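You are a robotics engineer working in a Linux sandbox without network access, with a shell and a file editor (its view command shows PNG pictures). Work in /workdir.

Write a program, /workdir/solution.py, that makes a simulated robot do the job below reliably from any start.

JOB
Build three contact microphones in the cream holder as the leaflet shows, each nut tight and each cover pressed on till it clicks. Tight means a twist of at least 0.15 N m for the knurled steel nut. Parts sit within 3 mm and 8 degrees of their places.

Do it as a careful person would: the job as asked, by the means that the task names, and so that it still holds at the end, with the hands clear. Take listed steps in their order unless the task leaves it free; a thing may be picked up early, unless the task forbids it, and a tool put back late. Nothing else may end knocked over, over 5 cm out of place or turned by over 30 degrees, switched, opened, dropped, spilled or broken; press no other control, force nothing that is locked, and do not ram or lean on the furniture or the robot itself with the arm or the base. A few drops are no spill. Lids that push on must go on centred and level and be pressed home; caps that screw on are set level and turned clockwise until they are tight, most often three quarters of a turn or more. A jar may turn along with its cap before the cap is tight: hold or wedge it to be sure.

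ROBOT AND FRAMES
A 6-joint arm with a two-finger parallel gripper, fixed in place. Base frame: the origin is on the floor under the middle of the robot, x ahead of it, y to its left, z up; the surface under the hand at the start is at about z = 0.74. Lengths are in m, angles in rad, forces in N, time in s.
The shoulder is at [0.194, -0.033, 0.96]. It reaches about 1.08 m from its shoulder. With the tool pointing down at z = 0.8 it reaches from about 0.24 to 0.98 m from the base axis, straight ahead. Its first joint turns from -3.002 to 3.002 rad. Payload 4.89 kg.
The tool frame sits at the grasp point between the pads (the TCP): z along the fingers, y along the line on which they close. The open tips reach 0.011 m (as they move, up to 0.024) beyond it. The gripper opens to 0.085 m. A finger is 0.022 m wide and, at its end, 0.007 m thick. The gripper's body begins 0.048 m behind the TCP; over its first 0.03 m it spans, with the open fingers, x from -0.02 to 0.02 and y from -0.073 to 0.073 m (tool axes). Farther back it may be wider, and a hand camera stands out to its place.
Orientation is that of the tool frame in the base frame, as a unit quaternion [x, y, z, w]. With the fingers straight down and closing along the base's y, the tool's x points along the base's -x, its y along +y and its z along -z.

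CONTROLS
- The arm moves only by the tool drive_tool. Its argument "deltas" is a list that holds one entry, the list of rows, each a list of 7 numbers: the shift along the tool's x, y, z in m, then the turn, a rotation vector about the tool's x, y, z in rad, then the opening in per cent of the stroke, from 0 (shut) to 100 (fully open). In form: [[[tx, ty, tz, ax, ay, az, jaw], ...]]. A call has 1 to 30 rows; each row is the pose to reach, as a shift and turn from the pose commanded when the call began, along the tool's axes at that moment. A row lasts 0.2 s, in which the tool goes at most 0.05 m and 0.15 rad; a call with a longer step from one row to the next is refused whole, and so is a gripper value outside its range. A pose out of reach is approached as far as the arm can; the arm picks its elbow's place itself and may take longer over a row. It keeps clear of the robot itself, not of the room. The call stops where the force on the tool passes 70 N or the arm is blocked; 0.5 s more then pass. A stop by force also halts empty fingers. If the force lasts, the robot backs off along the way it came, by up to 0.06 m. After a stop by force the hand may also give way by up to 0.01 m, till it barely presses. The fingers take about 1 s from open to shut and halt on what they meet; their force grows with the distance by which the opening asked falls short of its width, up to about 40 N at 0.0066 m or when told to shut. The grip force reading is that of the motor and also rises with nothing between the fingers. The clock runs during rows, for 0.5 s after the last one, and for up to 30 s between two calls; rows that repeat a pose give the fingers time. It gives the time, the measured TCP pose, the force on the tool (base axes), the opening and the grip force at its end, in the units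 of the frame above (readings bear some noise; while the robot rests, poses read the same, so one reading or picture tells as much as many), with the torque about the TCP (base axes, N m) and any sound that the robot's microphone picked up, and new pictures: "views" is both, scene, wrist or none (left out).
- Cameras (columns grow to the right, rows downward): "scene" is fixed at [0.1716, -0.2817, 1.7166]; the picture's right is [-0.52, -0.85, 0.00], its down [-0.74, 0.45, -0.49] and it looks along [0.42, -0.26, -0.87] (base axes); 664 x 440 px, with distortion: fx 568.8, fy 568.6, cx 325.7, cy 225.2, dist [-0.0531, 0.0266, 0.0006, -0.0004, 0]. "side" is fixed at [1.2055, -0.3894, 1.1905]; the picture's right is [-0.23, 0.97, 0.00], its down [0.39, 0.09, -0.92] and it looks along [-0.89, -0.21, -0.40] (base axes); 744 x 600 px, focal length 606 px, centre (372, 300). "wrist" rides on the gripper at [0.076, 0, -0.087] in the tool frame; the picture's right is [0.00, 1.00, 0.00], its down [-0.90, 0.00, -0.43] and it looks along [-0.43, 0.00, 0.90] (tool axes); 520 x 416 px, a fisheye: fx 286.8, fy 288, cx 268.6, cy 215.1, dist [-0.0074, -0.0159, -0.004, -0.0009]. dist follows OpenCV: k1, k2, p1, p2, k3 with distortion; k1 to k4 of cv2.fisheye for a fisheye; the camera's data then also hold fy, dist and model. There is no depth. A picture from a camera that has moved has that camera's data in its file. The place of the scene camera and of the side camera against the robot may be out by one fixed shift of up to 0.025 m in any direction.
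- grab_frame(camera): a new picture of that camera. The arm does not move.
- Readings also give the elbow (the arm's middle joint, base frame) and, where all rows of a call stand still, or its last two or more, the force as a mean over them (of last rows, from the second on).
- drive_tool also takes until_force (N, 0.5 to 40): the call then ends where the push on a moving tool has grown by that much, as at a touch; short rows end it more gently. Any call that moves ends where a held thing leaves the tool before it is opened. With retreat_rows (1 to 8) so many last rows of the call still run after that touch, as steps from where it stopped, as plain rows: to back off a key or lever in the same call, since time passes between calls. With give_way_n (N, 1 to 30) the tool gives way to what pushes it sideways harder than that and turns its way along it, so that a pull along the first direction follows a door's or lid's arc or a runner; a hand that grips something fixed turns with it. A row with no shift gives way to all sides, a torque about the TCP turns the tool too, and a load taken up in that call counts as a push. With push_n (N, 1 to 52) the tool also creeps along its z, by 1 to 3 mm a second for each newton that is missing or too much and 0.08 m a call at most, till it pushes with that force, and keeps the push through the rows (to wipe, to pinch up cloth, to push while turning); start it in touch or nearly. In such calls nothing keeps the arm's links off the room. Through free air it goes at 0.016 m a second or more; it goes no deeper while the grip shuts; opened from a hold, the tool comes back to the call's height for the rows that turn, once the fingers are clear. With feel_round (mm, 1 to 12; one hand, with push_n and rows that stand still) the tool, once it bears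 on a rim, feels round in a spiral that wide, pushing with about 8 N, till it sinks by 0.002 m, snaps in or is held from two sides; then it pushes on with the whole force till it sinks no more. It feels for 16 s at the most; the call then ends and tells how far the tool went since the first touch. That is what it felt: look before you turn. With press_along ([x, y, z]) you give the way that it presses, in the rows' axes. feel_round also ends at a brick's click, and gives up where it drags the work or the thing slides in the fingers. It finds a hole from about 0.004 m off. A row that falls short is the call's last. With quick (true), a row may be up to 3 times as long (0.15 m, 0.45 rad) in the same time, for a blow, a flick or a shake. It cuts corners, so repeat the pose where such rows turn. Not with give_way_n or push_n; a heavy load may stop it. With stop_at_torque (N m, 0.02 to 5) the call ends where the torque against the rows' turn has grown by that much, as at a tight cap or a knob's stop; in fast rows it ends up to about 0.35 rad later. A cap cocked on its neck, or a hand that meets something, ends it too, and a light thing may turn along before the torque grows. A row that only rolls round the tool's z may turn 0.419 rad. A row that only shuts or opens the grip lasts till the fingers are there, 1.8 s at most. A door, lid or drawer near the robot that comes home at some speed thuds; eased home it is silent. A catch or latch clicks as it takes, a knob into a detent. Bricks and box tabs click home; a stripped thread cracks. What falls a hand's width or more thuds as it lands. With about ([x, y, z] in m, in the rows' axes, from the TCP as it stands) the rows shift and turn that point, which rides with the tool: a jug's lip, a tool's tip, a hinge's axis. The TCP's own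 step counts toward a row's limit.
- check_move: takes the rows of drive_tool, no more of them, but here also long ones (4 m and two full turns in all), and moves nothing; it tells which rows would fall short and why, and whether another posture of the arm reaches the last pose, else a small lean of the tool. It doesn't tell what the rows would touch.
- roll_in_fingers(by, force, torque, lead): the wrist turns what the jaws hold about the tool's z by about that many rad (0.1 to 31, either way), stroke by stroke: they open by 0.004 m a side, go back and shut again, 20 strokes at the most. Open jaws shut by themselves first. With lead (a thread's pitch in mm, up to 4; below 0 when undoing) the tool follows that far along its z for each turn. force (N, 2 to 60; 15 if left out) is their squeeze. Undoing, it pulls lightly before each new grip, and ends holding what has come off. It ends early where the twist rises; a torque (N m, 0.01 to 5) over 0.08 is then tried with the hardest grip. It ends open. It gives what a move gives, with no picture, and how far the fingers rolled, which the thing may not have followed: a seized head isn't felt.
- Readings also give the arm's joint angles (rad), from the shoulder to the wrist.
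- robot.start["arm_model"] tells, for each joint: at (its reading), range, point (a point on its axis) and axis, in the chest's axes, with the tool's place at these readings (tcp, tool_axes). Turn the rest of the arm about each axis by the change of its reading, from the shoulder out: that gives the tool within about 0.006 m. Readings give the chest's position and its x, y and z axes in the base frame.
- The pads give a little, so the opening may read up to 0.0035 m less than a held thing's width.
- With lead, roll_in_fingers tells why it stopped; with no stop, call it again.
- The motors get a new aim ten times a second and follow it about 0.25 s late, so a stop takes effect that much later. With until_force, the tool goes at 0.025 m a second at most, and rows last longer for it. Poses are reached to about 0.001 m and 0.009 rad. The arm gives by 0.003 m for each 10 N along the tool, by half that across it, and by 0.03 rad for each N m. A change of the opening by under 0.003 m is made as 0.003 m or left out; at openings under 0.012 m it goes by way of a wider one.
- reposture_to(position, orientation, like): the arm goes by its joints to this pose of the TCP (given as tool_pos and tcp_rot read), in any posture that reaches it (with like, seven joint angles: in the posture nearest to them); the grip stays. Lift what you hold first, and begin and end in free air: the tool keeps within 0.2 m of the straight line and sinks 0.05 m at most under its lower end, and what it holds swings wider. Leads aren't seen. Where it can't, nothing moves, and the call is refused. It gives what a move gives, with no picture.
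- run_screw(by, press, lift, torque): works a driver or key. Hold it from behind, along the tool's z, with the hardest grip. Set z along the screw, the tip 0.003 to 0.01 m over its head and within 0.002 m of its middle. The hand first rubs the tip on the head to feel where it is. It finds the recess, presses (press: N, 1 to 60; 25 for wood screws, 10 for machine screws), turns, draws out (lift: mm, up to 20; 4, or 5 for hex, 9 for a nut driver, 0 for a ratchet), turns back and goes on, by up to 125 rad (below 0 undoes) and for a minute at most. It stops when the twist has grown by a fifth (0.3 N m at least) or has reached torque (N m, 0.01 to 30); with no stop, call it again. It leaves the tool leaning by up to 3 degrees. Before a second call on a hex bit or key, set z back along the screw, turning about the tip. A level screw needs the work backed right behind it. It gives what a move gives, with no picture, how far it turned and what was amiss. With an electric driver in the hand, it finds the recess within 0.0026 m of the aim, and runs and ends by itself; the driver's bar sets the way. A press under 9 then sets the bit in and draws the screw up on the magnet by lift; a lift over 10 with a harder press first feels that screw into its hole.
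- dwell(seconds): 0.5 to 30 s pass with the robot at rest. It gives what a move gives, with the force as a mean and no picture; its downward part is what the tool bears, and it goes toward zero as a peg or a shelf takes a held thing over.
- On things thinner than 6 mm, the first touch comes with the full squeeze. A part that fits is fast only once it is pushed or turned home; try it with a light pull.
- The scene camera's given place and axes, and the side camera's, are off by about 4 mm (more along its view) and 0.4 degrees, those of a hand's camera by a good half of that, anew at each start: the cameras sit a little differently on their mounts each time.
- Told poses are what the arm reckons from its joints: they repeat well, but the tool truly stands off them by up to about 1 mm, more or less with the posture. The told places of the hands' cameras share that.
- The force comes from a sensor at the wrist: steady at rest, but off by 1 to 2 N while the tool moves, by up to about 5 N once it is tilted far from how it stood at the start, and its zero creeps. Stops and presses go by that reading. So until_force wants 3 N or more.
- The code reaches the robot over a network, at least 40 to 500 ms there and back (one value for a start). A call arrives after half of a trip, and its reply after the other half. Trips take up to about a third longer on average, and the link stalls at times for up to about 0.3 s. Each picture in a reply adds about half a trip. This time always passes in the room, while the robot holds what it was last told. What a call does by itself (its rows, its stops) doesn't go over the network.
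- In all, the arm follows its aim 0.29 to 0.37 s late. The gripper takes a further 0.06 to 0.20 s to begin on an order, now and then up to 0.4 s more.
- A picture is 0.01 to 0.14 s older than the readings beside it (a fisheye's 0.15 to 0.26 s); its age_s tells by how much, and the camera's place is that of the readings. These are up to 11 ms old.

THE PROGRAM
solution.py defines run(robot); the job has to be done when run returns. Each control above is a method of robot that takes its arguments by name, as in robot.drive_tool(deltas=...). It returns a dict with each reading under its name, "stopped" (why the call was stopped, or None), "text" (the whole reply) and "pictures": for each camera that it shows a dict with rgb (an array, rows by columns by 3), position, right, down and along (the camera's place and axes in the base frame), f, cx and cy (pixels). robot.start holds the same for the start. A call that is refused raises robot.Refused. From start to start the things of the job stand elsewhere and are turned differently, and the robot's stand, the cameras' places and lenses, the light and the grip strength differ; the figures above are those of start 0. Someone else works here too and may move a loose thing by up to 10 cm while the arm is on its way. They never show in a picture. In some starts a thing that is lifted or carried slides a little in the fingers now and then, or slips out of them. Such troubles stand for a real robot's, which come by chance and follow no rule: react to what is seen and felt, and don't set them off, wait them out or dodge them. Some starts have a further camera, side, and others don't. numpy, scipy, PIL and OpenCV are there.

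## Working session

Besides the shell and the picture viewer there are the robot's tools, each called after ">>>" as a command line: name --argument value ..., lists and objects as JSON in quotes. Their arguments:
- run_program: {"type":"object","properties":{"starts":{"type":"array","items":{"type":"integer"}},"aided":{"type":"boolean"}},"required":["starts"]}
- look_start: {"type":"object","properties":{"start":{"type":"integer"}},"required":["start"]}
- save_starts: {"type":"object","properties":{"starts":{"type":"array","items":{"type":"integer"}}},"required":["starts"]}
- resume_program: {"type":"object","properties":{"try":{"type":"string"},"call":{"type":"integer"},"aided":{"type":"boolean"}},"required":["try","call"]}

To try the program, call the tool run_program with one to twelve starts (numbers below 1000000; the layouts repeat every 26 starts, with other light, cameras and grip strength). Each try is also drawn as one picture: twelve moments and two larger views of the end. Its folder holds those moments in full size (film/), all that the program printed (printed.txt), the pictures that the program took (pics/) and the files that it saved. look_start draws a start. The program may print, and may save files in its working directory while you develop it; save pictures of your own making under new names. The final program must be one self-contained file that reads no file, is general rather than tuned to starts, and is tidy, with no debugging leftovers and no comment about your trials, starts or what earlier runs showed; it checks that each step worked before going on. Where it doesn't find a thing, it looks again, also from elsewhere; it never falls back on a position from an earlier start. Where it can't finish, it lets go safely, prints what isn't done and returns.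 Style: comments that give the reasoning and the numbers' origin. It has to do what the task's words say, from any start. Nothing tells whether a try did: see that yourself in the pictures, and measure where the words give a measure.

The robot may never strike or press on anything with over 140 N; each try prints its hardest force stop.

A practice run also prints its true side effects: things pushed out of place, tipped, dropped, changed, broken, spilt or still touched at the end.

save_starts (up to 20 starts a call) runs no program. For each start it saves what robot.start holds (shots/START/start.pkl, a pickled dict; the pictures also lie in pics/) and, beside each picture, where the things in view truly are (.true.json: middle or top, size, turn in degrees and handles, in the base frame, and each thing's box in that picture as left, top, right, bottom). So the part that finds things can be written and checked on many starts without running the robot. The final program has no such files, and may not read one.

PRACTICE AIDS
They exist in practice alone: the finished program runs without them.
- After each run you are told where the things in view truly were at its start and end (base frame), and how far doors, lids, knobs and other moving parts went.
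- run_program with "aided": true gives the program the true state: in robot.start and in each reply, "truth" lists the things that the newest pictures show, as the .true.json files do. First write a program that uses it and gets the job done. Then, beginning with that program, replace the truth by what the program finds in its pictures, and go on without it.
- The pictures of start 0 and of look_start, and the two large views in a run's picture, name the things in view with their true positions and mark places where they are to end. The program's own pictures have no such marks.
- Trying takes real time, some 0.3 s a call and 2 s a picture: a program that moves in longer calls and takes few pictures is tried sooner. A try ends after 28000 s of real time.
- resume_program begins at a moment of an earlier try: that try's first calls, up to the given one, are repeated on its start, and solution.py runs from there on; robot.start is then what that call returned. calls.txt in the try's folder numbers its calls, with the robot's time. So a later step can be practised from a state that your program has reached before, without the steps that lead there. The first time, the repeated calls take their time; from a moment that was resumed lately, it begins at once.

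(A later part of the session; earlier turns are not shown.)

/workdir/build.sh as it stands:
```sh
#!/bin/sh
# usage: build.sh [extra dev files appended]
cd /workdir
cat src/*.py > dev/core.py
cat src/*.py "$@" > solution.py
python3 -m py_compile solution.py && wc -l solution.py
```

```bash
cd /workdir && sed -n 331,640p src/70_job.py; cat dev/harness.py dev/logs.py dev/ev.py dev/plantest.py
```

```text
        self.move(self.arm.pose.moved(0.5 * MM * UP))
        self.release()
        if not tip and not part.lying:
            self.loose.append(Part(part.name, at, yaw + 90 * DEG))
        return yaw

    def fetch_far_parts(self):
        """Parts that are only reached with a steep lean are stood nearer before the building
        begins: later the studs may be in the way of the leaning hand."""
        for _ in range(5):
            plans = [(self.plan(part)[1], part) for part in self.loose
                     if not any(self.best_pose(part, lean * DEG, True)[1] for lean in (0, -10, 10, -20, 20))]
            take, part = next((plan for plan in plans if plan[0]), (None, None))
            if not take:
                return
            print("fetch", part.name, (take.at.round(3), round(take.yaw / DEG), round(take.lean / DEG))) #dbg
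            try:
                if self.pick(part, take):
                    self.set_aside()
                else:
                    self.survey()
            except Slipped:
                self.recover(part.name, self.hole + WIDER)

    # ---- parts that have fallen

    def recover(self, name, widest):
        """Find a part that was dropped or is missing, and stand it the right way up.

        A ring counts as upside down if its hole looks wider than widest.
        """
        self.held = None
        others, heading = list(self.loose), None
        for _ in range(10):
            self.survey()
            part = next((part for part in self.loose if part.name == name and not listed(part, others)), None)
            if part:
                picture = self.look(part.at, CARRY, self.front)
                seen = fit_part(part, [picture])
                hole = hole_radius(seen, picture) if part.kind.shape == "ring" else 0.0
                print("recover", name, seen.at.round(4), round(seen.score, 2), round(hole * 1e3, 2), round(widest * 1e3, 2)) #dbg
                if hole <= widest:
                    return
                # If the other side proves wider still, the ring is turned back.
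                widest = hole - WIDER
            else:
                part = self.find_fallen(name)
                if not part:
                    return
                # The ends of a ring or a cover look alike from above.
                if heading is not None and part.kind.shape != "foot" and np.cos(part.yaw - heading) < 0:
                    part = part._replace(yaw=part.yaw + np.pi)
            try:
                heading = self.tip(part)
            except Slipped:
                self.held = heading = None
        raise Trouble(f"the {name} could not be stood up again")

    def find_fallen(self, name):
        """A part that lies on its side, confirmed by two closer looks; None if there is none."""
        found = find_lying(name, self.views, self.loose, *self.bench)
        print(" lying", [(p.at.round(3).tolist(), round(p.yaw / DEG), round(float(p.score), 2)) for p in found[:5]]) #dbg
        for part in [part for part in found if part.score > 0.35 and not self.in_holder(part.at)][:3]:
            part = fit_part(part, [self.look(part.at, CARRY, self.front + swing * DEG) for swing in (-50, 50)])
            print(" fallen", part.at.round(4), round(part.yaw / DEG), round(part.score, 2)) #dbg
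            if part.score > 0.45:
                return part
        return None

    def tip(self, part):
        """Give a lying or upturned part a quarter turn towards upright: take it with the hand
        leaning one way and put it down leaning the other. Where the hand cannot lean so, the
        part is only carried to a free place. Returns the bearing of its top afterwards."""
        low, high = LEANS
        if part.lying:
            # Within 15 degrees of upright, a part falls into place by itself.
            ways = [(high - 75 * DEG, 75 * DEG, [part.yaw + np.pi]), (high, -75 * DEG, [part.yaw])]
        else:
            ways = [(low, high - low, None)]
        _, take, tip = min(((*self.best_pose(part, lean, True, yaws), tip) for lean, tip, yaws in ways), key=lambda way: way[0])
        if not take:
            take, tip = self.plan(part)[1], 0.0
        if not take:
            raise Trouble(f"the fallen {part.name} is out of reach")
        print("tip", part.name, part.lying, (take.at.round(3), round(take.yaw / DEG), round(take.lean / DEG)), round(tip / DEG)) #dbg
        if not self.pick(part, take):
            return part.yaw if part.lying else None
        return self.set_aside(tip) + (part.yaw - take.yaw if part.lying else np.pi)

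    # ---- fitting a part

    def goal(self, name, pocket):
        """The part as it is to sit in the pocket."""
        stack = self.stacks[pocket]
        at = stack[0].at if stack else self.holder.pocket(pocket)
        return Part(name, at + KINDS[name].seat * UP, self.holder.yaw)

    def fit(self, name, pocket):
        """Take a part and fit it; whatever goes amiss, the part is laid down and taken afresh."""
        goal, stack = self.goal(name, pocket), self.stacks[pocket]
        for _ in range(8):
            try:
                leave = self.take(goal)
                if leave and self.put(goal, stack, leave):
                    return
                self.set_aside()
            except Slipped:
                print(" slipped", self.arm.width, self.arm.at) #dbg
                self.recover(name, self.hole + WIDER)
        raise Trouble(f"the {name} would not go into the {POCKETS[pocket]} pocket")

    def put(self, goal, stack, leave):
        """Carry the held part to its pocket, bring it home and check it. False if it is still held."""
        kind, clicks = goal.kind, self.arm.clicks
        view = self.pocket_view(goal.at, leave.yaw, leave.lean)
        for _ in range(2):
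            # The same picture shows the held part and the foot, so the camera's own errors cancel.
            picture = self.picture_from(view)
            if not self.grips(goal) or not self.see_held(picture):
                return False
            if stack:
                foot = fit_part(stack[0], [picture], seated=True)
                print(" foot", round(foot.score, 2), ((foot.at - stack[0].at) * 1e3).round(2)) #dbg
                if foot.score > 0.4 and np.linalg.norm(foot.at - stack[0].at) < 1.5 * MM:
                    goal = goal._replace(at=foot.at + kind.seat * UP)
            height = self.lower(goal, leave)
            if height < 1.2 * MM:
                break
        else:
            return False
        if goal.name == "nut" and height < -2.5 * MM:
            # The thread takes a nut only one way up. Upside down it slides on past its rest.
            others = list(self.loose)
            self.set_aside()
            self.loose, self.hole = others, -np.inf
            raise Slipped
        self.release()
        if goal.name == "nut":
            self.screw(goal)
        elif kind.shape == "cover":
            self.press(goal, clicks)
        stack.append(self.check(goal, view))
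        return True

    def lower(self, goal, leave):
        """Let the held part down till it bears. Returns how much higher than it should it then stands."""
        kind = goal.kind
        # Heights over its seat: where the part meets the rim or the stud, and where it comes to rest.
        entry = RIM_TOP - PLATE_TOP if kind.shape == "foot" else STUD_TOP - kind.seat
        rest = NUT_REST - kind.seat if goal.name == "nut" else 1.2 * MM if kind.shape == "cover" else 0.0
        seat = leave._replace(at=goal.middle - leave.axes @ self.grasp)

        def height():
            return (self.arm.at + self.arm.axes @ self.grasp - goal.middle)[2] - rest

        # 7 mm of room, in case the part slides in the fingers on the way.
        self.travel(seat.moved((entry + 7 * MM) * UP), rest=1)
        # The second, firmer push takes a part down a chamfer on which the first one has stopped.
        for force in (4, 8):
            stopped = self.arm.move(seat.moved((rest - 4 * MM) * UP), step=2 * MM, until_force=force)
            print(" lower", force, bool(stopped), round(height() * 1e3, 2), self.arm.reading["force"], self.arm.width) #dbg
            if height() < 1.2 * MM:
                break
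        else:
            self.arm.move(self.arm.pose, views="wrist")
            self.see_held(self.picture(), seated=True)
            print(" height", round(height() * 1e3, 2)) #dbg
        if not self.grips(goal):
            raise Slipped
        return height()

    def check(self, goal, view):
        """The part as it is seen in its pocket, if need be from a second and a third side."""
        for swing in (0, 50, -50):
            picture = self.look(goal.at, CARRY, view.yaw + swing * DEG) if swing else self.picture_from(view)
            seen = fit_part(goal, [picture], seated=True)
            print(" check", round(seen.score, 2), ((seen.at - goal.at) * 1e3).round(2), round(wrap(seen.yaw - goal.yaw, 60 * DEG) / DEG, 1)) #dbg
            if seen.score > 0.45 and np.linalg.norm(seen.at - goal.at) < 2 * MM:
                return seen
        raise Slipped

    def press(self, goal, clicks):
        """Push a cover home with the shut fingers, harder by steps, till one more click is heard.
        Held by its sides it would slide through the pads at some 20 N."""
        top = goal.at + (goal.kind.height + 1.2 * MM) * UP
        poses = []
        for lean in (0, -5, 5, -10, 10, -15, 15, -20, 20, -25, 25):
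            for swing in (0, 30, -30, 60, -60, 90, -90):
                # Leaning fingers press with one corner, and that goes on the middle.
                pose = Pose(top, self.front + swing * DEG, lean * DEG)
                poses.append(pose.moved(-pose.axes @ (np.sign(lean) * PAD, 0, fingertip(0))))
        pose = next(pose for pose in poses if self.reach.allows(self.raised(pose)))
        self.move(self.raised(self.arm.pose))
        self.arm.opening = 0
        self.move(self.arm.pose, rest=4)
        self.travel(pose.moved(4 * MM * UP), rest=1)
        zero, aim = np.array(self.arm.reading["force"]), pose
        # The arm gives 0.3 mm for each newton, so a step of 3 mm adds up to 10 N. Covers take 45 N at most.
        while self.arm.clicks == clicks and (push := self.arm.reading["force"] - zero)[2] < 55:
            if self.arm.at[2] < pose.at[2] - 6 * MM:
                break
            # It gives half as much across: yielding so keeps the push straight.
            aim = aim.moved(push * (0.15 * MM, 0.15 * MM, 0) - 3 * MM * UP)
            self.arm.move(aim, step=1.5 * MM, rest=2)
            print(" press", (self.arm.reading["force"] - zero).round(1), ((self.arm.at - pose.at) * 1e3).round(1), self.arm.clicks - clicks) #dbg
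        self.move(pose.moved(5 * MM * UP), step=4 * MM, rest=1)
        if self.arm.clicks == clicks:
            raise Trouble(f"the {goal.name} did not click")

    def stroke(self, goal):
        """The lean, and the first and last yaw, of the longest clockwise turn round a stud."""
        others, points = self.around(goal), hand_points(2 * goal.kind.radius + PLAY)
        best = 0.0, None
        for lean in np.array([0, 4, 8, 12, 16, 20]) * DEG:
            poses = [self.reach.unwound(grasp_pose(goal, yaw, lean)) for yaw in np.arange(0, 360, 5) * DEG]
            yaws = []
            for pose in sorted(poses, key=lambda pose: -pose.yaw):
                clear = self.reach.allows(pose) and clearance(pose.at + points @ pose.axes.T, others) > 3 * MM
                yaws = yaws + [pose.yaw] if clear else []
                # An upright hand is the better one unless the lean gains much.
                if yaws and (worth := (yaws[0] - yaws[-1]) * (1 - lean / (40 * DEG))) > best[0]:
                    best = worth, (lean, yaws[0], yaws[-1])
        if best[0] < 20 * DEG:
            raise Trouble("there is no room to turn a nut")
        return best[1]

    def screw(self, goal):
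        """Run the nut down its stud, stroke by stroke, and tighten it. It takes six turns."""
        width = 2 * goal.kind.radius
        lean, first, last = self.stroke(goal)
        print(" stroke", round(lean / DEG), round(first / DEG), round(last / DEG)) #dbg

        def pose(yaw, sunk=0.0):
            # The pads are tall enough to take the nut anywhere on its way from this one height.
            return grasp_pose(goal, yaw, lean).moved((1 * MM - sunk) * UP)

        def swing(start, end, lead=0.0, **options):
            count = int(abs(end - start) / (0.4 if lean == 0 else 0.13)) + 1
            yaws = np.linspace(start, end, count + 1)[1:]
            return self.arm.follow([pose(yaw, lead * (start - yaw) / (2 * np.pi)) for yaw in yaws], **options)

        def regrip(yaw, opening):
            self.arm.grip(width + 9 * MM)
            self.move(pose(self.arm.pose.yaw), step=3 * MM, rest=1)
            swing(self.arm.pose.yaw, yaw)
            self.arm.check_aim()
            self.arm.grip(opening)

        def tighten(start):
            """Twist on in small steps with the full grip, reading the torque at rest."""
            regrip(start, 0)
            zero, twists = self.arm.reading["wrist_torque"][2], []
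            for yaw in np.arange(start, max(last, start - 90 * DEG), -2.5 * DEG)[1:]:
                self.arm.move(pose(yaw), rest=2)
                twists.append(self.arm.reading["wrist_torque"][2] - zero)
                # A nut that turns freely for 25 degrees has not seated yet.
                if twists[-1] > TIGHT or (len(twists) > 10 and max(twists) < 0.08):
                    break
            print(" twist", np.round(twists, 2)) #dbg
            return twists[-1] > TIGHT

        turned = 0.0
        for _ in range(int(9 * 2 * np.pi / (first - last)) + 3):
            # A light grip, which slips round the knurl before it can harm the thread.
            regrip(first, width - 1.7 * MM)
            stopped = swing(first, last, THREAD, stop_at_torque=0.1)
            turned += first - self.arm.pose.yaw
            print(" turn", round(turned / 2 / np.pi, 2), self.arm.width, self.arm.reading["grasp_force"], self.arm.reading["force"], self.arm.reading["wrist_torque"], stopped and stopped[:50]) #dbg
            # Before the fifth turn a rise in torque cannot be the nut's seating.
            if stopped and "torque" in stopped and turned > 5 * 2 * np.pi:
                if tighten(min(first, max(self.arm.pose.yaw, last + 90 * DEG))):
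                    self.arm.grip(width + PLAY)
                    self.arm.check_aim()
                    return
        self.arm.grip(width + PLAY)
        raise Trouble("a nut did not come tight")

    def stand_clear(self):
        """Lay down what is held, and take the open hand up and away from the holder."""
        try:
            if self.held:
                self.set_aside()
        except (Trouble, Slipped):
            pass
        self.held = None
        self.move(self.raised(self.arm.pose))
        self.arm.opening = STROKE
        self.look(self.holder.place((0, 0.15, 0)), 0.2, self.front)


def run(robot):
    job = Job(robot)
    try:
        job.prepare()
        job.fetch_far_parts()
        for step in STEPS:
            for pocket, name in enumerate(step):
                job.fit(name, pocket)
        print("All three microphones are built.")
    except (Trouble, robot.Refused) as trouble:
        left = [f"{name} ({POCKETS[pocket]} pocket)" for k, step in enumerate(STEPS)
                for pocket, name in enumerate(step) if k >= len(job.stacks[pocket])]
        print(f"Stopped: {trouble}. Not fitted: {', '.join(left)}.")
    try:
        if job.holder:
            job.stand_clear()
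    except (Trouble, robot.Refused) as trouble:
        print(f"The hand could not be taken clear: {trouble}.")


import pickle, traceback, builtins
_run = run
class _Spy:
    def __init__(s, robot):
        s._r = robot; s.start = robot.start; s.Refused = robot.Refused; s.log = [dict(robot.start, call='start', notes=[])]
    def __getattr__(s, name):
        f = getattr(s._r, name)
        def g(**kw):
            r = f(**kw)
            s.log.append(dict(r, call=name, kw=kw, notes=[]))
            odd = [l for l in r['text'].split('\n') if l.startswith('heard') and 'snap' not in l]
            if odd: print('SOUND', odd)
            return r
        return g
def run(robot):
    np.set_printoptions(precision=4, suppress=True, linewidth=200)
    spy = _Spy(robot); out = open('trace.txt', 'w')
    def say(*a):
        line = ' '.join(map(str, a)); spy.log[-1]['notes'].append(line)
        out.write(f"{len(spy.log)-1} {spy.log[-1]['clock']} {line}\n"); out.flush()
    globals()['print'] = say
    try:
        _run(spy)
    except Exception:
        say('CRASH', traceback.format_exc())
    builtins.print([n[-150:] for n in sum((r['notes'] for r in spy.log), [])[-1:]])
    pickle.dump(spy.log, open('log.pkl', 'wb'))
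from data import *
def log(run): return pickle.load(open(f'/workdir/runs/{run}/log.pkl','rb'))
def things(r,key=''): return [(NAME[t['name']],t['centre'],t['yaw'],t['tilt']) for t in r.get('truth',[]) if t['name'] in NAME and key in t['name']]
import re
def calib(L):
    n=[n for r in L for n in r['notes'] if n.startswith('holder')][0]
    v=[float(x) for x in re.findall(r'-?\d+\.\d*(?:e-?\d+)?',n.replace('float64',''))]
    return Holder(np.array(v[:3]),v[3]),np.array(v[4:10])
def pic(L,i,m): return Picture(L[i]['pictures']['wrist'],m,L[i]['grip_width'])
def crop(P,c,s=6,w=26):
    u,v=P.project(np.array(c)).round().astype(int)
    im=np.uint8(np.pad(P.rgb,((w,w),(w,w),(0,0)))[v:v+2*w,u:u+2*w]); return cv2.resize(im,None,fx=s,fy=s,interpolation=cv2.INTER_CUBIC)
# show truth changes of loose things over a run
import sys
from logs import *
def events(run,lo=0,hi=9999):
    L=log(run); known={}
    for i,r in enumerate(L[:hi]):
        for n,c,y,t in things(r):
            key=(n,tuple(c))
            if key not in known:
                known[key]=1
                if i>lo and (abs(t)>3 or (c[2]<.77)):
                    print('  ',i,r['clock'],n,c,y,t)
if __name__=='__main__':
    for a in sys.argv[1:]:
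        print(a); events(a,14)
from logs import *
import geo,json,time
class Fake:
    def __init__(s,start): s.start=start
def true_gap(pose,kind,L,h):
    pts=pose.at+hand_points(2*kind.radius+PLAY)@pose.axes.T
    cage=h.place((0.3175,0.195,0)); g=np.maximum(np.hypot(*(pts-cage).T[:2])-.024,pts[:,2]-.818).min()
    l=np.inf
    if L:
        q=(pts-L['centre'])@turn(UP,(L['yaw']-180)*DEG); sx,sy,sz=L['size']
        if sx<sy: sx,sy=sy,sx
        n=unit(np.array([0,sz,sy])); l=np.maximum(q@n,abs(q[:,0])-sx/2).min()
    return g,l
for run in runs():
    if not os.path.exists(run+'/log.pkl') or '011_' in run: continue
    h,pics,T,s0=load(run); n=int(run.split('start')[1])
    L=[t for t in geo.truth(n) if 'microphone leaflet' in t['name']]+[t for r in pickle.load(open(run+'/log.pkl','rb')) for t in r.get('truth',[]) if 'microphone leaflet' in t['name']]
    L=L[0] if L else None
    j=Job(Fake(s0)); j.holder=h; j.views=[p for t,p in pics if t.startswith('survey')]
    j.overview=Picture(s0['pictures']['scene']); _,r=spot_holder(j.overview,h.at,.2); j.overview.at=j.overview.at+h.at-r.at
    j.loose=find_parts(j.views,h.place((0,.11,0)),.36,.28)
    out=[];G=[];t0=time.time()
    for step in STEPS:
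        for k,name in enumerate(step):
            goal=j.goal(name,k); ch=[p for p in j.loose if p.name==name]
            plans=[(*j.plan(p,goal),p) for p in ch]
            if not any(p[1] for p in plans): plans=[(*j.plan(p),p) for p in ch]
            c,take,leave,p=min(plans,key=lambda p:p[0])
            j.loose=[q for q in j.loose if q is not p]; j.stacks[k].append(goal)
            if not take: out.append('FAIL'); continue
            G.append(true_gap(take,p.kind,L,h))
            out.append(f"{wrap(take.yaw)/DEG:.0f}"+(f"/{take.lean/DEG:.0f}" if take.lean else '')+('' if leave and abs(wrap(leave.yaw-j.front))<.01 else f">{wrap(leave.yaw)/DEG:.0f}" if leave else '>RELAY'))
    print(n,f'{time.time()-t0:.0f}s',(np.min(G,0)*1e3).round(0),' '.join(out),[tuple(int(round(v/DEG)) for v in j.stroke(j.goal('nut',k))) for k in (2,)])
print(L)
```

```bash
cd /workdir && sed -i '0,/^CARRY = 85/{/^CARRY = 85/d}' src/60_plan.py && head -10 src/60_plan.py && ./build.sh dev/harness.py && nproc
```

```text
# ------------------------------------------------------------------------------------ planning

PAD = 11 * MM            # half the width of a finger
PLAY = 14 * MM           # the fingers open this much wider than the part
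SQUEEZE = 2.5 * MM       # asked to shut this far under the part's width, they press with some 20 N
CARRY = 85 * MM          # over the table; a finished microphone stands 64 mm tall
LEANS = (-50 * DEG, 35 * DEG)     # at these the gripper's body or the camera is 25 mm over the table
FIT_LEAN = 25 * DEG               # the steepest lean with which a part is fitted


1450 solution.py
2
```

>>> run_program --starts '[0,16,19]' --aided true

```text
start 0: the program ran to its end; ended at 934 s after 405 calls; force stops 0; side effects: none; picture: runs/014_start0/film.png
truly, at the start (base frame, m): microphone foot middle [0.493, -0.576, 0.764], turned 93.0 degrees; pink piezo washer middle [0.49, -0.638, 0.744], turned -24.0 degrees; brass weight middle [0.651, -0.581, 0.745], turned -177.0 degrees; microphone foot middle [0.553, -0.627, 0.764], turned 100.0 degrees; pink piezo washer middle [0.695, -0.62, 0.744], turned 63.0 degrees; purple weight middle [0.606, -0.546, 0.745], turned -93.0 degrees; microphone foot middle [0.656, -0.487, 0.764], turned 86.0 degrees; pink piezo washer middle [0.608, -0.648, 0.744], turned 113.0 degrees; black weight middle [0.349, -0.669, 0.745], turned 116.0 degrees; knurled steel nut middle [0.549, -0.555, 0.744], turned 160.0 degrees; red microphone cover middle [0.331, -0.587, 0.759], turned -56.0 degrees; knurled steel nut middle [0.606, -0.49, 0.744], turned -171.0 degrees; yellow microphone cover middle [0.336, -0.498, 0.759], turned -34.0 degrees; knurled steel nut middle [0.424, -0.571, 0.744], turned -146.0 degrees; blue microphone cover middle [0.423, -0.638, 0.759], turned -60.0 degrees; wooden tray middle [0.115, -0.636, 0.754], turned 180.0 degrees
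truly, at the end (base frame, m): microphone foot middle [0.507, -0.751, 0.774], turned 58.0 degrees; pink piezo washer middle [0.579, -0.751, 0.776], turned 20.0 degrees; brass weight middle [0.579, -0.751, 0.785], turned -154.0 degrees; microphone foot middle [0.436, -0.751, 0.774], turned 118.0 degrees; pink piezo washer middle [0.436, -0.752, 0.776], turned 46.0 degrees; purple weight middle [0.508, -0.751, 0.785], turned -79.0 degrees; microphone foot middle [0.58, -0.751, 0.774], turned -121.0 degrees; pink piezo washer middle [0.508, -0.751, 0.776], turned 111.0 degrees; black weight middle [0.435, -0.751, 0.785], turned 110.0 degrees; knurled steel nut middle [0.436, -0.751, 0.794], turned 96.0 degrees; red microphone cover middle [0.58, -0.751, 0.785], turned -25.0 degrees; knurled steel nut middle [0.579, -0.751, 0.794], turned -158.0 degrees; yellow microphone cover middle [0.507, -0.751, 0.785], turned -35.0 degrees; knurled steel nut middle [0.507, -0.751, 0.794], turned -156.0 degrees; blue microphone cover middle [0.436, -0.751, 0.785], turned -76.0 degrees; microphone leaflet middle [0.524, -0.923, 0.873], turned 170.0 degrees
['All three microphones are built.']

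start 16: the program ran to its end; ended at 993 s after 387 calls; force stops 0; side effects: none; picture: runs/014_start16/film.png
truly, at the start (base frame, m): microphone foot middle [0.594, -0.667, 0.764], turned -1.0 degrees; pink piezo washer middle [0.375, -0.531, 0.744], turned 128.0 degrees; brass weight middle [0.312, -0.787, 0.745], turned -174.0 degrees; microphone foot middle [0.518, -0.59, 0.764], turned -99.0 degrees; pink piezo washer middle [0.537, -0.643, 0.744], turned -24.0 degrees; purple weight middle [0.445, -0.518, 0.745], turned 113.0 degrees; microphone foot middle [0.654, -0.638, 0.764], turned -81.0 degrees; pink piezo washer middle [0.409, -0.696, 0.744], turned -33.0 degrees; black weight middle [0.474, -0.723, 0.745], turned 28.0 degrees; knurled steel nut middle [0.264, -0.791, 0.744], turned 83.0 degrees; red microphone cover middle [0.259, -0.651, 0.759], turned -21.0 degrees; knurled steel nut middle [0.429, -0.579, 0.744], turned -86.0 degrees; yellow microphone cover middle [0.354, -0.586, 0.759], turned 151.0 degrees; knurled steel nut middle [0.68, -0.538, 0.744], turned -68.0 degrees; blue microphone cover middle [0.315, -0.725, 0.759], turned -125.0 degrees
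truly, at the end (base frame, m): microphone foot middle [0.457, -0.801, 0.774], turned -2.0 degrees; pink piezo washer middle [0.529, -0.801, 0.776], turned -10.0 degrees; brass weight middle [0.529, -0.801, 0.785], turned 90.0 degrees; microphone foot middle [0.53, -0.801, 0.774], turned -2.0 degrees; pink piezo washer middle [0.385, -0.801, 0.776], turned -41.0 degrees; purple weight middle [0.457, -0.801, 0.785], turned 81.0 degrees; microphone foot middle [0.385, -0.801, 0.774], turned -62.0 degrees; pink piezo washer middle [0.457, -0.801, 0.776], turned -57.0 degrees; black weight middle [0.385, -0.801, 0.785], turned 26.0 degrees; knurled steel nut middle [0.53, -0.801, 0.794], turned 171.0 degrees; red microphone cover middle [0.53, -0.801, 0.785], turned 84.0 degrees; knurled steel nut middle [0.385, -0.801, 0.794], turned -154.0 degrees; yellow microphone cover middle [0.457, -0.801, 0.785], turned 179.0 degrees; knurled steel nut middle [0.457, -0.801, 0.794], turned -108.0 degrees; blue microphone cover middle [0.385, -0.801, 0.785], turned -140.0 degrees; yellow guard cage middle [0.775, -0.606, 0.779], turned -180.0 degrees
['All three microphones are built.']

start 19: the program ran to its end; ended at 899 s after 348 calls; force stops 0; side effects: none; picture: runs/014_start19/film.png
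truly, at the start (base frame, m): microphone foot middle [0.557, -0.598, 0.764], turned -113.0 degrees; pink piezo washer middle [0.495, -0.534, 0.744], turned -8.0 degrees; brass weight middle [0.266, -0.539, 0.745], turned 58.0 degrees; microphone foot middle [0.527, -0.745, 0.764], turned -36.0 degrees; pink piezo washer middle [0.32, -0.49, 0.744], turned 115.0 degrees; purple weight middle [0.214, -0.644, 0.745], turned 5.0 degrees; microphone foot middle [0.417, -0.507, 0.764], turned -177.0 degrees; pink piezo washer middle [0.464, -0.65, 0.744], turned 177.0 degrees; black weight middle [0.184, -0.756, 0.745], turned -49.0 degrees; knurled steel nut middle [0.189, -0.552, 0.744], turned 17.0 degrees; red microphone cover middle [0.427, -0.584, 0.759], turned 97.0 degrees; knurled steel nut middle [0.583, -0.679, 0.744], turned -28.0 degrees; yellow microphone cover middle [0.348, -0.626, 0.759], turned -132.0 degrees; knurled steel nut middle [0.403, -0.659, 0.744], turned -110.0 degrees; blue microphone cover middle [0.175, -0.702, 0.759], turned 63.0 degrees
truly, at the end (base frame, m): microphone foot middle [0.285, -0.751, 0.774], turned 178.0 degrees; pink piezo washer middle [0.357, -0.751, 0.776], turned 53.0 degrees; brass weight middle [0.429, -0.751, 0.785], turned 47.0 degrees; microphone foot middle [0.357, -0.751, 0.774], turned -62.0 degrees; pink piezo washer middle [0.43, -0.751, 0.776], turned 145.0 degrees; purple weight middle [0.357, -0.751, 0.785], turned 53.0 degrees; microphone foot middle [0.429, -0.751, 0.774], turned 178.0 degrees; pink piezo washer middle [0.286, -0.751, 0.776], turned 179.0 degrees; black weight middle [0.286, -0.751, 0.785], turned -47.0 degrees; knurled steel nut middle [0.357, -0.751, 0.794], turned 94.0 degrees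; red microphone cover middle [0.429, -0.751, 0.785], turned 97.0 degrees; knurled steel nut middle [0.285, -0.751, 0.794], turned -59.0 degrees; yellow microphone cover middle [0.357, -0.751, 0.785], turned -133.0 degrees; knurled steel nut middle [0.429, -0.751, 0.794], turned -103.0 degrees; blue microphone cover middle [0.285, -0.751, 0.785], turned 78.0 degrees; yellow guard cage middle [0.675, -0.556, 0.779], turned -180.0 degrees
['All three microphones are built.']
```

```bash
cd /workdir && cat runs/014_start16/trace.txt | cut -c1-220 | head -220; ./py dev/ev.py 014_start0 014_start16 014_start19
```

```text
14 52.1 holder Holder(at=array([ 0.4567, -0.8008,  0.7398]), yaw=np.float64(-0.0008880635887883247)) [ 0.0029 -0.0014 -0.0018 -0.007   0.0002  0.0004] 0.8690476190476191
14 52.1 parts 15 []
14 52.1 plan foot 3.7 (array([ 0.653, -0.638,  0.771]), 69, 0) 90
15 59.6  look 0.85 [-0.1  0.3  0. ] []
18 66.5  grip 0.032 18.2 [-0.7, 0.5, 0.1] inf
18 66.5  gripped 0.87 [ 1.59 -0.15  0.  ] -0.4
19 70.7  held 0.75 [0.11 0.07 0.  ] -1.5
21 75.1  lower 4 True 4.3 [0.0, 0.8, -1.1] 0.032
22 77.1  lower 8 True 0.1 [-0.2, -0.1, -0.2] 0.032
24 80.9  check 0.62 [-0.22  0.04  0.  ] -0.1
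24 80.9 plan foot 4.6 (array([ 0.593, -0.665,  0.772]), 89, 5) 90
25 84.5  look 0.86 [0.3 0.1 0. ] []
28 91.0  grip 0.032 18.2 [0.1, 0.2, 0.1] inf
28 91.0  gripped 0.8 [ 0.48 -0.07  0.  ] -0.2
29 92.4  slipped 0.0293 [ 0.579  -0.68    0.8574]
35 110.2 parts 14 []
36 116.2 recover foot [ 0.5985 -0.6758  0.7398] 0.83 0.0 inf
36 116.2 plan foot 4.9 (array([ 0.599, -0.674,  0.772]), 82, 5) 90
37 119.6  look 0.92 [-0.   0.3  0. ] []
40 126.2  grip 0.032 18.0 [-0.3, 0.2, 0.3] inf
40 126.2  gripped 0.76 [ 0.4  -0.02  0.  ] -1.0
41 129.5  held 0.71 [-0.02  0.01  0.  ] -2.2
43 134.3  lower 4 True 0.09 [0.3, 0.2, -1.1] 0.032
45 138.1  check 0.74 [-0.35  0.06  0.  ] -0.0
45 138.1 plan foot 5.4 (array([ 0.521, -0.59 ,  0.773]), 351, 10) 90
46 142.9  look 0.77 [ 0.2 -0.1  0. ] []
49 149.5  grip 0.032 17.9 [-0.1, 0.4, 0.6] inf
49 149.5  gripped 0.72 [ 1.13 -0.    0.  ] -0.4
50 154.4  held 0.64 [-0.05  0.    0.  ] -3.5
52 158.7  lower 4 True 4.59 [0.2, 0.0, -1.4] 0.032
53 160.5  lower 8 False -0.21 [0.5, 0.8, 4.2] 0.032
55 164.8  check 0.7 [-0.28 -0.07  0.  ] 0.1
55 164.8 plan piezo washer 3.6 (array([ 0.537, -0.643,  0.765]), 105, 0) 90
56 169.1  look 1.0 [0.  0.3 0. ] []
59 175.6  grip 0.0226 16.9 [-0.3, 0.0, 0.1] 3.4
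59 175.6  gripped 0.84 [0.66 0.   0.  ] 0.0
60 179.1  held 0.74 [-0.01  0.02  0.  ] 0.0
60 179.1  foot 0.55 [0.07 0.17 0.  ]
62 185.7  lower 4 True 0.2 [-0.3, -0.4, 0.5] 0.0226
64 189.5  check 0.7 [0.06 0.03 0.  ] 0.0
64 189.5 plan piezo washer 4.5 (array([ 0.408, -0.696,  0.765]), 90, 0) 420
65 193.1  look 1.0 [0.1 0.4 0. ] []
68 199.7  grip 0.0226 17.3 [-0.2, 0.0, 2.9] 3.36
68 199.7  gripped 0.81 [0.16 0.02 0.  ] 0.0
69 202.8  held 0.72 [ 0.   -0.05  0.  ] 0.0
69 202.8  foot 0.59 [0.5  0.29 0.  ]
71 209.5  lower 4 True -0.1 [-0.6, -0.5, 1.3] 0.0222
73 213.3  check 0.84 [-0.42 -0.37  0.  ] 0.0
73 213.3 plan piezo washer 6.0 (array([ 0.374, -0.533,  0.766]), 90, -5) 315
74 217.2  look 1.0 [-0.3  0.3  0. ] []
77 224.0  grip 0.0218 17.3 [-0.2, -0.2, 0.3] 3.41
77 224.0  gripped 0.87 [0.67 0.01 0.  ] 0.0
79 230.7  held 0.87 [ 0.77 -0.09  0.  ] 0.0
79 230.7  foot 0.79 [ 0.28 -0.24  0.  ]
81 234.6  lower 4 True 27.1 [-0.3, -0.4, -0.3] 0.0218
82 238.8  lower 8 True 1.81 [0.1, -0.8, 0.7] 0.0218
83 239.8  held 0.46 [ 0.03 -0.1   0.  ] 0.0
83 239.8  height 2.02
84 242.3  held 0.74 [-0.05  0.13  0.  ] 0.0
84 242.3  foot 0.85 [ 0.2  -0.03  0.  ]
86 246.3  lower 4 True 27.01 [-0.6, -0.4, -0.5] 0.0218
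87 250.4  lower 8 True 1.61 [-0.2, -0.9, 0.7] 0.0218
88 251.4  held 0.46 [-0.   -0.18 -6.51] 0.0
88 251.4  height -4.68
90 255.3  check 0.5 [-0.52  0.48  0.  ] 0.0
90 255.3 plan black weight 5.0 (array([ 0.473, -0.722,  0.765]), 90, 0) 90
92 262.3  look 0.89 [0.2 0.  0. ] []
95 269.0  grip 0.0226 16.7 [-0.4, -0.2, -0.3] 3.46
95 269.0  gripped 0.79 [ 0.35 -0.05  0.  ] 0.0
96 271.9  held 0.88 [0.06 0.04 0.  ] 0.0
96 271.9  foot 0.5 [-0.08 -0.11  0.  ]
98 277.9  lower 4 True -0.0 [-0.9, -0.4, 0.5] 0.0226
100 281.4  check 0.85 [-0.04 -0.04  0.  ] 0.0
100 281.4 plan purple weight 6.9 (array([ 0.445, -0.518,  0.765]), 90, 0) 420
101 285.4  look 1.0 [0.2 0.5 0. ] []
104 292.0  grip 0.0226 17.9 [-0.5, -0.4, 0.1] 3.36
104 292.0  gripped 0.84 [ 0.5  -0.01  0.  ] 0.0
105 295.7  held 0.81 [0.07 0.02 0.  ] 0.0
105 295.7  foot 0.49 [0.67 0.15 0.  ]
107 301.7  lower 4 True 0.2 [-0.1, -0.5, 0.2] 0.0226
109 305.3  check 0.66 [-0.55 -0.31  0.  ] 0.0
109 305.3 plan brass weight 7.6 (array([ 0.309, -0.787,  0.766]), 360, -5) 270
110 309.3  look 1.0 [ 0.3 -0.   0. ] []
113 316.1  grip 0.0222 17.5 [-0.4, -0.3, -0.1] 3.38
113 316.1  gripped 0.79 [0.84 0.03 0.  ] 0.0
115 326.2  held 0.85 [-0.14 -0.06  0.  ] 0.0
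115 326.2  foot 0.69 [0.19 0.27 0.  ]
117 332.3  lower 4 True 0.2 [-0.2, -0.7, -0.1] 0.0218
119 335.9  check 0.64 [-0.33  0.52  0.  ] 0.0
119 335.9 plan nut 4.1 (array([ 0.428, -0.579,  0.765]), 135, 0) 435
121 343.9  look 1.0 [-0.1  0.1  0. ] []
124 350.9  grip 0.0246 17.5 [0.0, -0.9, 0.4] 3.44
124 350.9  gripped 0.93 [0.25 0.01 0.  ] 0.0
125 354.8  held 0.86 [ 0.01 -0.04  0.  ] 0.0
125 354.8  foot 0.46 [ 0.37 -0.05  0.  ]
127 359.0  lower 4 True -0.2 [0.2, -0.1, 0.6] 0.0242
128 360.4  stroke 0 270 -65
133 371.8  turn 0.93 0.025 18.4 [-0.1, -0.2, 0.1] [0.09, -0.04, 0.03] None
138 383.4  turn 1.86 0.0246 18.4 [0.0, -0.3, 0.4] [0.11, -0.05, 0.02] None
143 396.1  turn 2.79 0.0242 18.9 [-0.5, 0.0, 0.0] [0.04, -0.08, 0.02] None
148 407.8  turn 3.72 0.025 17.0 [0.1, -0.3, 0.3] [0.11, -0.05, 0.03] None
153 419.8  turn 4.65 0.025 17.5 [-0.1, -0.8, 0.7] [0.05, -0.13, 0.03] None
158 431.9  turn 5.58 0.0242 17.6 [-0.7, -0.3, 0.2] [0.13, -0.15, 0.03] None
163 442.0  turn 6.05 0.0242 18.8 [0.1, -0.4, -0.4] [0.07, -0.05, -0.01] stopped in row 10: the torque grew by the amount a
170 451.0  twist [0.04 0.08 0.35]
172 454.9  check 0.63 [0.32 0.24 0.  ] 0.0
172 454.9 plan nut 5.5 (array([ 0.679, -0.538,  0.765]), 90, 0) 420
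173 459.9  look 1.0 [0.1 0.4 0. ] []
176 466.7  grip 0.025 17.1 [-0.1, -0.5, 0.3] 3.43
176 466.7  gripped 0.89 [0.17 0.02 0.  ] 0.0
177 470.8  held 0.86 [ 0.02 -0.01  0.  ] 0.0
177 470.8  foot 0.42 [0.55 0.24 0.  ]
179 475.1  lower 4 True -0.3 [-0.7, -1.1, 0.9] 0.025
180 476.3  stroke 0 275 -60
185 487.6  turn 0.93 0.025 17.0 [0.6, -0.6, 0.0] [0.17, -0.06, 0.03] None
190 499.7  turn 1.86 0.025 19.1 [-0.3, -0.6, 0.4] [0.11, -0.09, 0.03] None
195 510.9  turn 2.79 0.0242 17.2 [0.7, -0.2, 0.2] [0.1, 0.04, 0.02] None
200 522.9  turn 3.72 0.0246 17.1 [0.1, 0.1, 0.7] [0.08, -0.09, 0.04] None
205 535.7  turn 4.65 0.025 16.4 [0.4, 0.0, 0.0] [0.03, 0.05, 0.01] None
210 547.2  turn 5.58 0.0242 18.8 [-0.2, -0.9, 0.3] [0.13, -0.1, 0.02] None
215 557.7  turn 6.04 0.0242 18.5 [0.1, -0.3, 0.6] [0.06, -0.11, -0.01] stopped in row 9: the torque grew by the amount as
222 567.3  twist [0.01 0.01 0.33]
224 571.9  check 0.67 [ 0.1  -0.22  0.  ] 0.0
224 571.9 plan nut 5.8 (array([ 0.267, -0.789,  0.767]), 375, 10) 105
225 575.7  look 1.0 [ 0.1 -0.   0. ] []
228 582.2  grip 0.0242 17.1 [-0.1, 0.0, 1.3] 3.47
228 582.2  gripped 0.75 [0.82 0.02 0.  ] 0.0
229 587.0  held 0.75 [-0.05 -0.03  0.  ] 0.0
229 587.0  foot 0.49 [-0.16  0.57  0.  ]
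231 591.3  lower 4 True -0.21 [0.0, -1.0, -0.1] 0.0242
232 592.7  stroke 8 185 55
237 606.2  turn 0.36 0.025 17.0 [3.0, -1.8, 1.6] [0.01, -0.11, 0.07] None
242 620.9  turn 0.72 0.0242 18.0 [2.2, -1.8, 0.3] [0.04, -0.14, 0.07] None
247 635.0  turn 1.08 0.025 18.8 [3.1, -2.1, -0.2] [0.01, -0.2, 0.07] None
252 648.7  turn 1.44 0.0242 18.1 [2.6, -2.0, 0.1] [0.0, -0.16, 0.08] None
257 662.3  turn 1.81 0.025 17.4 [2.9, -1.4, 2.0] [-0.03, -0.08, 0.06] None
262 679.2  turn 2.17 0.0246 19.3 [3.1, -0.4, 1.6] [-0.06, -0.01, 0.05] None
267 693.9  turn 2.53 0.0246 16.6 [1.7, -0.8, 2.2] [0.03, -0.07, 0.06] None
272 708.8  turn 2.89 0.025 17.6 [2.8, -0.6, 2.2] [-0.03, -0.06, 0.08] None
277 722.0  turn 3.25 0.0238 18.1 [3.8, -0.9, 2.6] [0.07, -0.16, 0.06] None
282 736.2  turn 3.61 0.025 17.0 [3.0, -1.9, 0.3] [-0.03, -0.11, 0.06] None
287 750.7  turn 3.97 0.0242 16.7 [2.6, 0.9, 0.9] [-0.03, -0.07, 0.06] None
292 764.4  turn 4.33 0.025 17.8 [3.5, -1.2, 2.9] [0.03, 0.02, 0.04] None
297 778.7  turn 4.69 0.0246 17.1 [2.1, 0.4, 0.8] [0.12, 0.01, 0.04] None
302 792.7  turn 5.06 0.0246 18.3 [1.6, 0.1, 2.0] [-0.02, 0.08, 0.06] None
307 806.7  turn 5.42 0.025 18.5 [2.4, 0.2, -0.6] [-0.02, -0.08, 0.07] None
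312 821.9  turn 5.78 0.0242 16.8 [3.3, 0.4, 2.6] [0.02, -0.04, 0.07] None
317 834.6  turn 6.02 0.025 18.7 [-0.5, -1.1, -0.3] [0.1, 0.12, 0.02] stopped in row 13: the torque grew by the amount a
326 848.3  twist [0.01 0.15 0.18 0.21 0.28]
328 852.2  check 0.96 [ 0.5  -0.07  0.  ] 0.0
328 852.2 plan blue cover 4.3 (array([ 0.314, -0.724,  0.775]), 105, 0) 90
329 856.4  look 1.0 [-0.2  0.3  0. ] []
332 863.0  grip 0.0328 17.6 [-0.1, -0.8, 0.6] 3.47
332 863.0  gripped 0.89 [ 0.31 -0.05  0.  ] 0.0
333 865.9  held 0.81 [ 0.08 -0.01  0.  ] 0.0
333 865.9  foot 0.57 [0.01 0.18 0.  ]
335 872.7  lower 4 True 3.2 [0.4, -0.5, -0.5] 0.0328
336 874.5  lower 8 True -0.0 [0.2, 0.1, 0.6] 0.0328
341 883.6  press [0.4 0.1 5.9] [ 0.5  0.1 -0.2] 0
342 885.4  press [ 0.5  1.  10.9] [ 0.4 -0.  -0.4] 0
343 887.1  press [ 0.6  2.6 16.1] [ 0.6 -0.1 -0.6] 0
344 889.0  press [ 0.6  0.5 19. ] [ 0.5  0.2 -0.7] 0
345 890.8  press [-0.2  2.2 24.5] [ 0.8 -0.2 -0.5] 0
346 892.6  press [-0.3  3.  27.7] [ 0.8  0.2 -1.8] 1
348 897.0  check 0.84 [0.51 0.14 0.  ] 0.0
348 897.0 plan yellow cover 4.8 (array([ 0.353, -0.585,  0.775]), 390, 0) 420
349 901.9  look 0.95 [0.5 0.2 0. ] []
352 908.6  grip 0.0331 17.3 [0.4, -0.5, 0.3] 3.47
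352 908.6  gripped 0.84 [1.13 0.03 0.  ] 0.0
353 912.2  held 0.68 [ 0.05 -0.29  0.  ] 0.0
353 912.2  foot 0.39 [0.81 0.03 0.  ]
355 918.9  lower 4 True 3.2 [0.1, -0.6, -0.4] 0.0331
356 920.5  lower 8 True 0.7 [1.6, 0.3, 0.9] 0.0331
361 930.3  press [-0.2  0.   5.1] [ 0.3 -0.1 -0.1] 0
362 932.1  press [-0.2  1.2 10.4] [ 0.2 -0.6 -0.3] 0
363 933.9  press [-0.7  0.8 14.6] [ 0.4 -0.5 -0.4] 0
364 935.7  press [ 0.5  1.4 18.4] [-0.  -0.1 -1.6] 1
366 940.5  check 0.84 [0.88 0.14 0.  ] 0.0
366 940.5 plan red cover 7.1 (array([ 0.263, -0.65 ,  0.777]), 360, 10) 105
367 945.5  look 0.75 [-0.  -0.3  0. ] []
370 952.0  grip 0.0331 17.3 [0.6, 0.3, 1.4] 3.47
370 952.0  gripped 0.67 [1.49 0.09 0.  ] 0.0
371 957.1  held 0.63 [-0.08 -0.18  0.  ] 0.0
371 957.1  foot 0.51 [-0.04  0.39  0.  ]
373 964.1  lower 4 True 0.29 [0.3, -0.5, 0.0] 0.0331
378 973.5  press [0.  0.1 4.7] [ 0.  -0.2 -0.3] 0
379 975.3  press [0.5 0.5 9.2] [ 0.2 -0.4 -0.5] 0
380 977.1  press [-0.2  1.3 12.5] [ 0.4 -0.5 -0.6] 0
381 978.9  press [ 0.6  0.6 17. ] [ 0.1 -0.4 -0.8] 0
382 980.7  press [-1.1  0.7 21.6] [ 0.5 -0.2 -0.5] 0
383 982.5  press [-1.3  2.4 24.5] [ 0.   0.  -1.7] 1
385 987.2  check 0.92 [0.55 0.41 0.  ] 0.0
385 987.2 All three microphones are built.
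014_start0
   63 168.2 piezo washer [0.609, -0.648, 0.744] 113.0 0
   90 234.0 purple weight [0.605, -0.546, 0.745] -93.0 0
   98 254.3 brass weight [0.573, -0.619, 0.745] -168.0 0
   110 285.9 brass weight [0.572, -0.619, 0.745] -168.0 0
   119 308.2 nut [0.549, -0.555, 0.745] 160.0 0
   178 430.6 nut [0.424, -0.571, 0.745] -146.0 0
   231 543.9 nut [0.605, -0.49, 0.745] -171.0 0
   232 545.4 nut [0.599, -0.49, 0.744] -167.0 0
   243 577.4 nut [0.599, -0.49, 0.745] -167.0 0
   351 810.7 blue cover [0.424, -0.638, 0.759] -61.0 0
   387 890.4 red cover [0.33, -0.586, 0.759] -55.0 0
014_start16
   18 66.5 foot [0.654, -0.636, 0.764] -81.0 0
   29 92.4 foot [0.599, -0.676, 0.764] -8.0 0
   77 224.0 piezo washer [0.374, -0.531, 0.744] 127.0 0
   124 350.9 nut [0.428, -0.58, 0.745] -86.0 0
   176 466.7 nut [0.679, -0.538, 0.745] -69.0 0
   228 582.2 nut [0.264, -0.79, 0.745] 84.0 0
   352 908.6 yellow cover [0.354, -0.585, 0.759] 151.0 0
014_start19
   29 97.6 foot [0.527, -0.746, 0.764] -36.0 0
   44 132.4 foot [0.418, -0.507, 0.764] -176.0 0
   56 160.1 foot [0.528, -0.643, 0.764] -180.0 1
   57 161.2 foot [0.528, -0.643, 0.765] -180.0 1
   82 226.4 piezo washer [0.498, -0.522, 0.744] -7.0 0
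   121 342.7 purple weight [0.214, -0.645, 0.745] 8.0 0
   140 394.1 nut [0.583, -0.679, 0.745] -28.0 0
   192 519.8 nut [0.189, -0.552, 0.745] 17.0 0
   244 644.4 nut [0.403, -0.659, 0.745] -110.0 0
```

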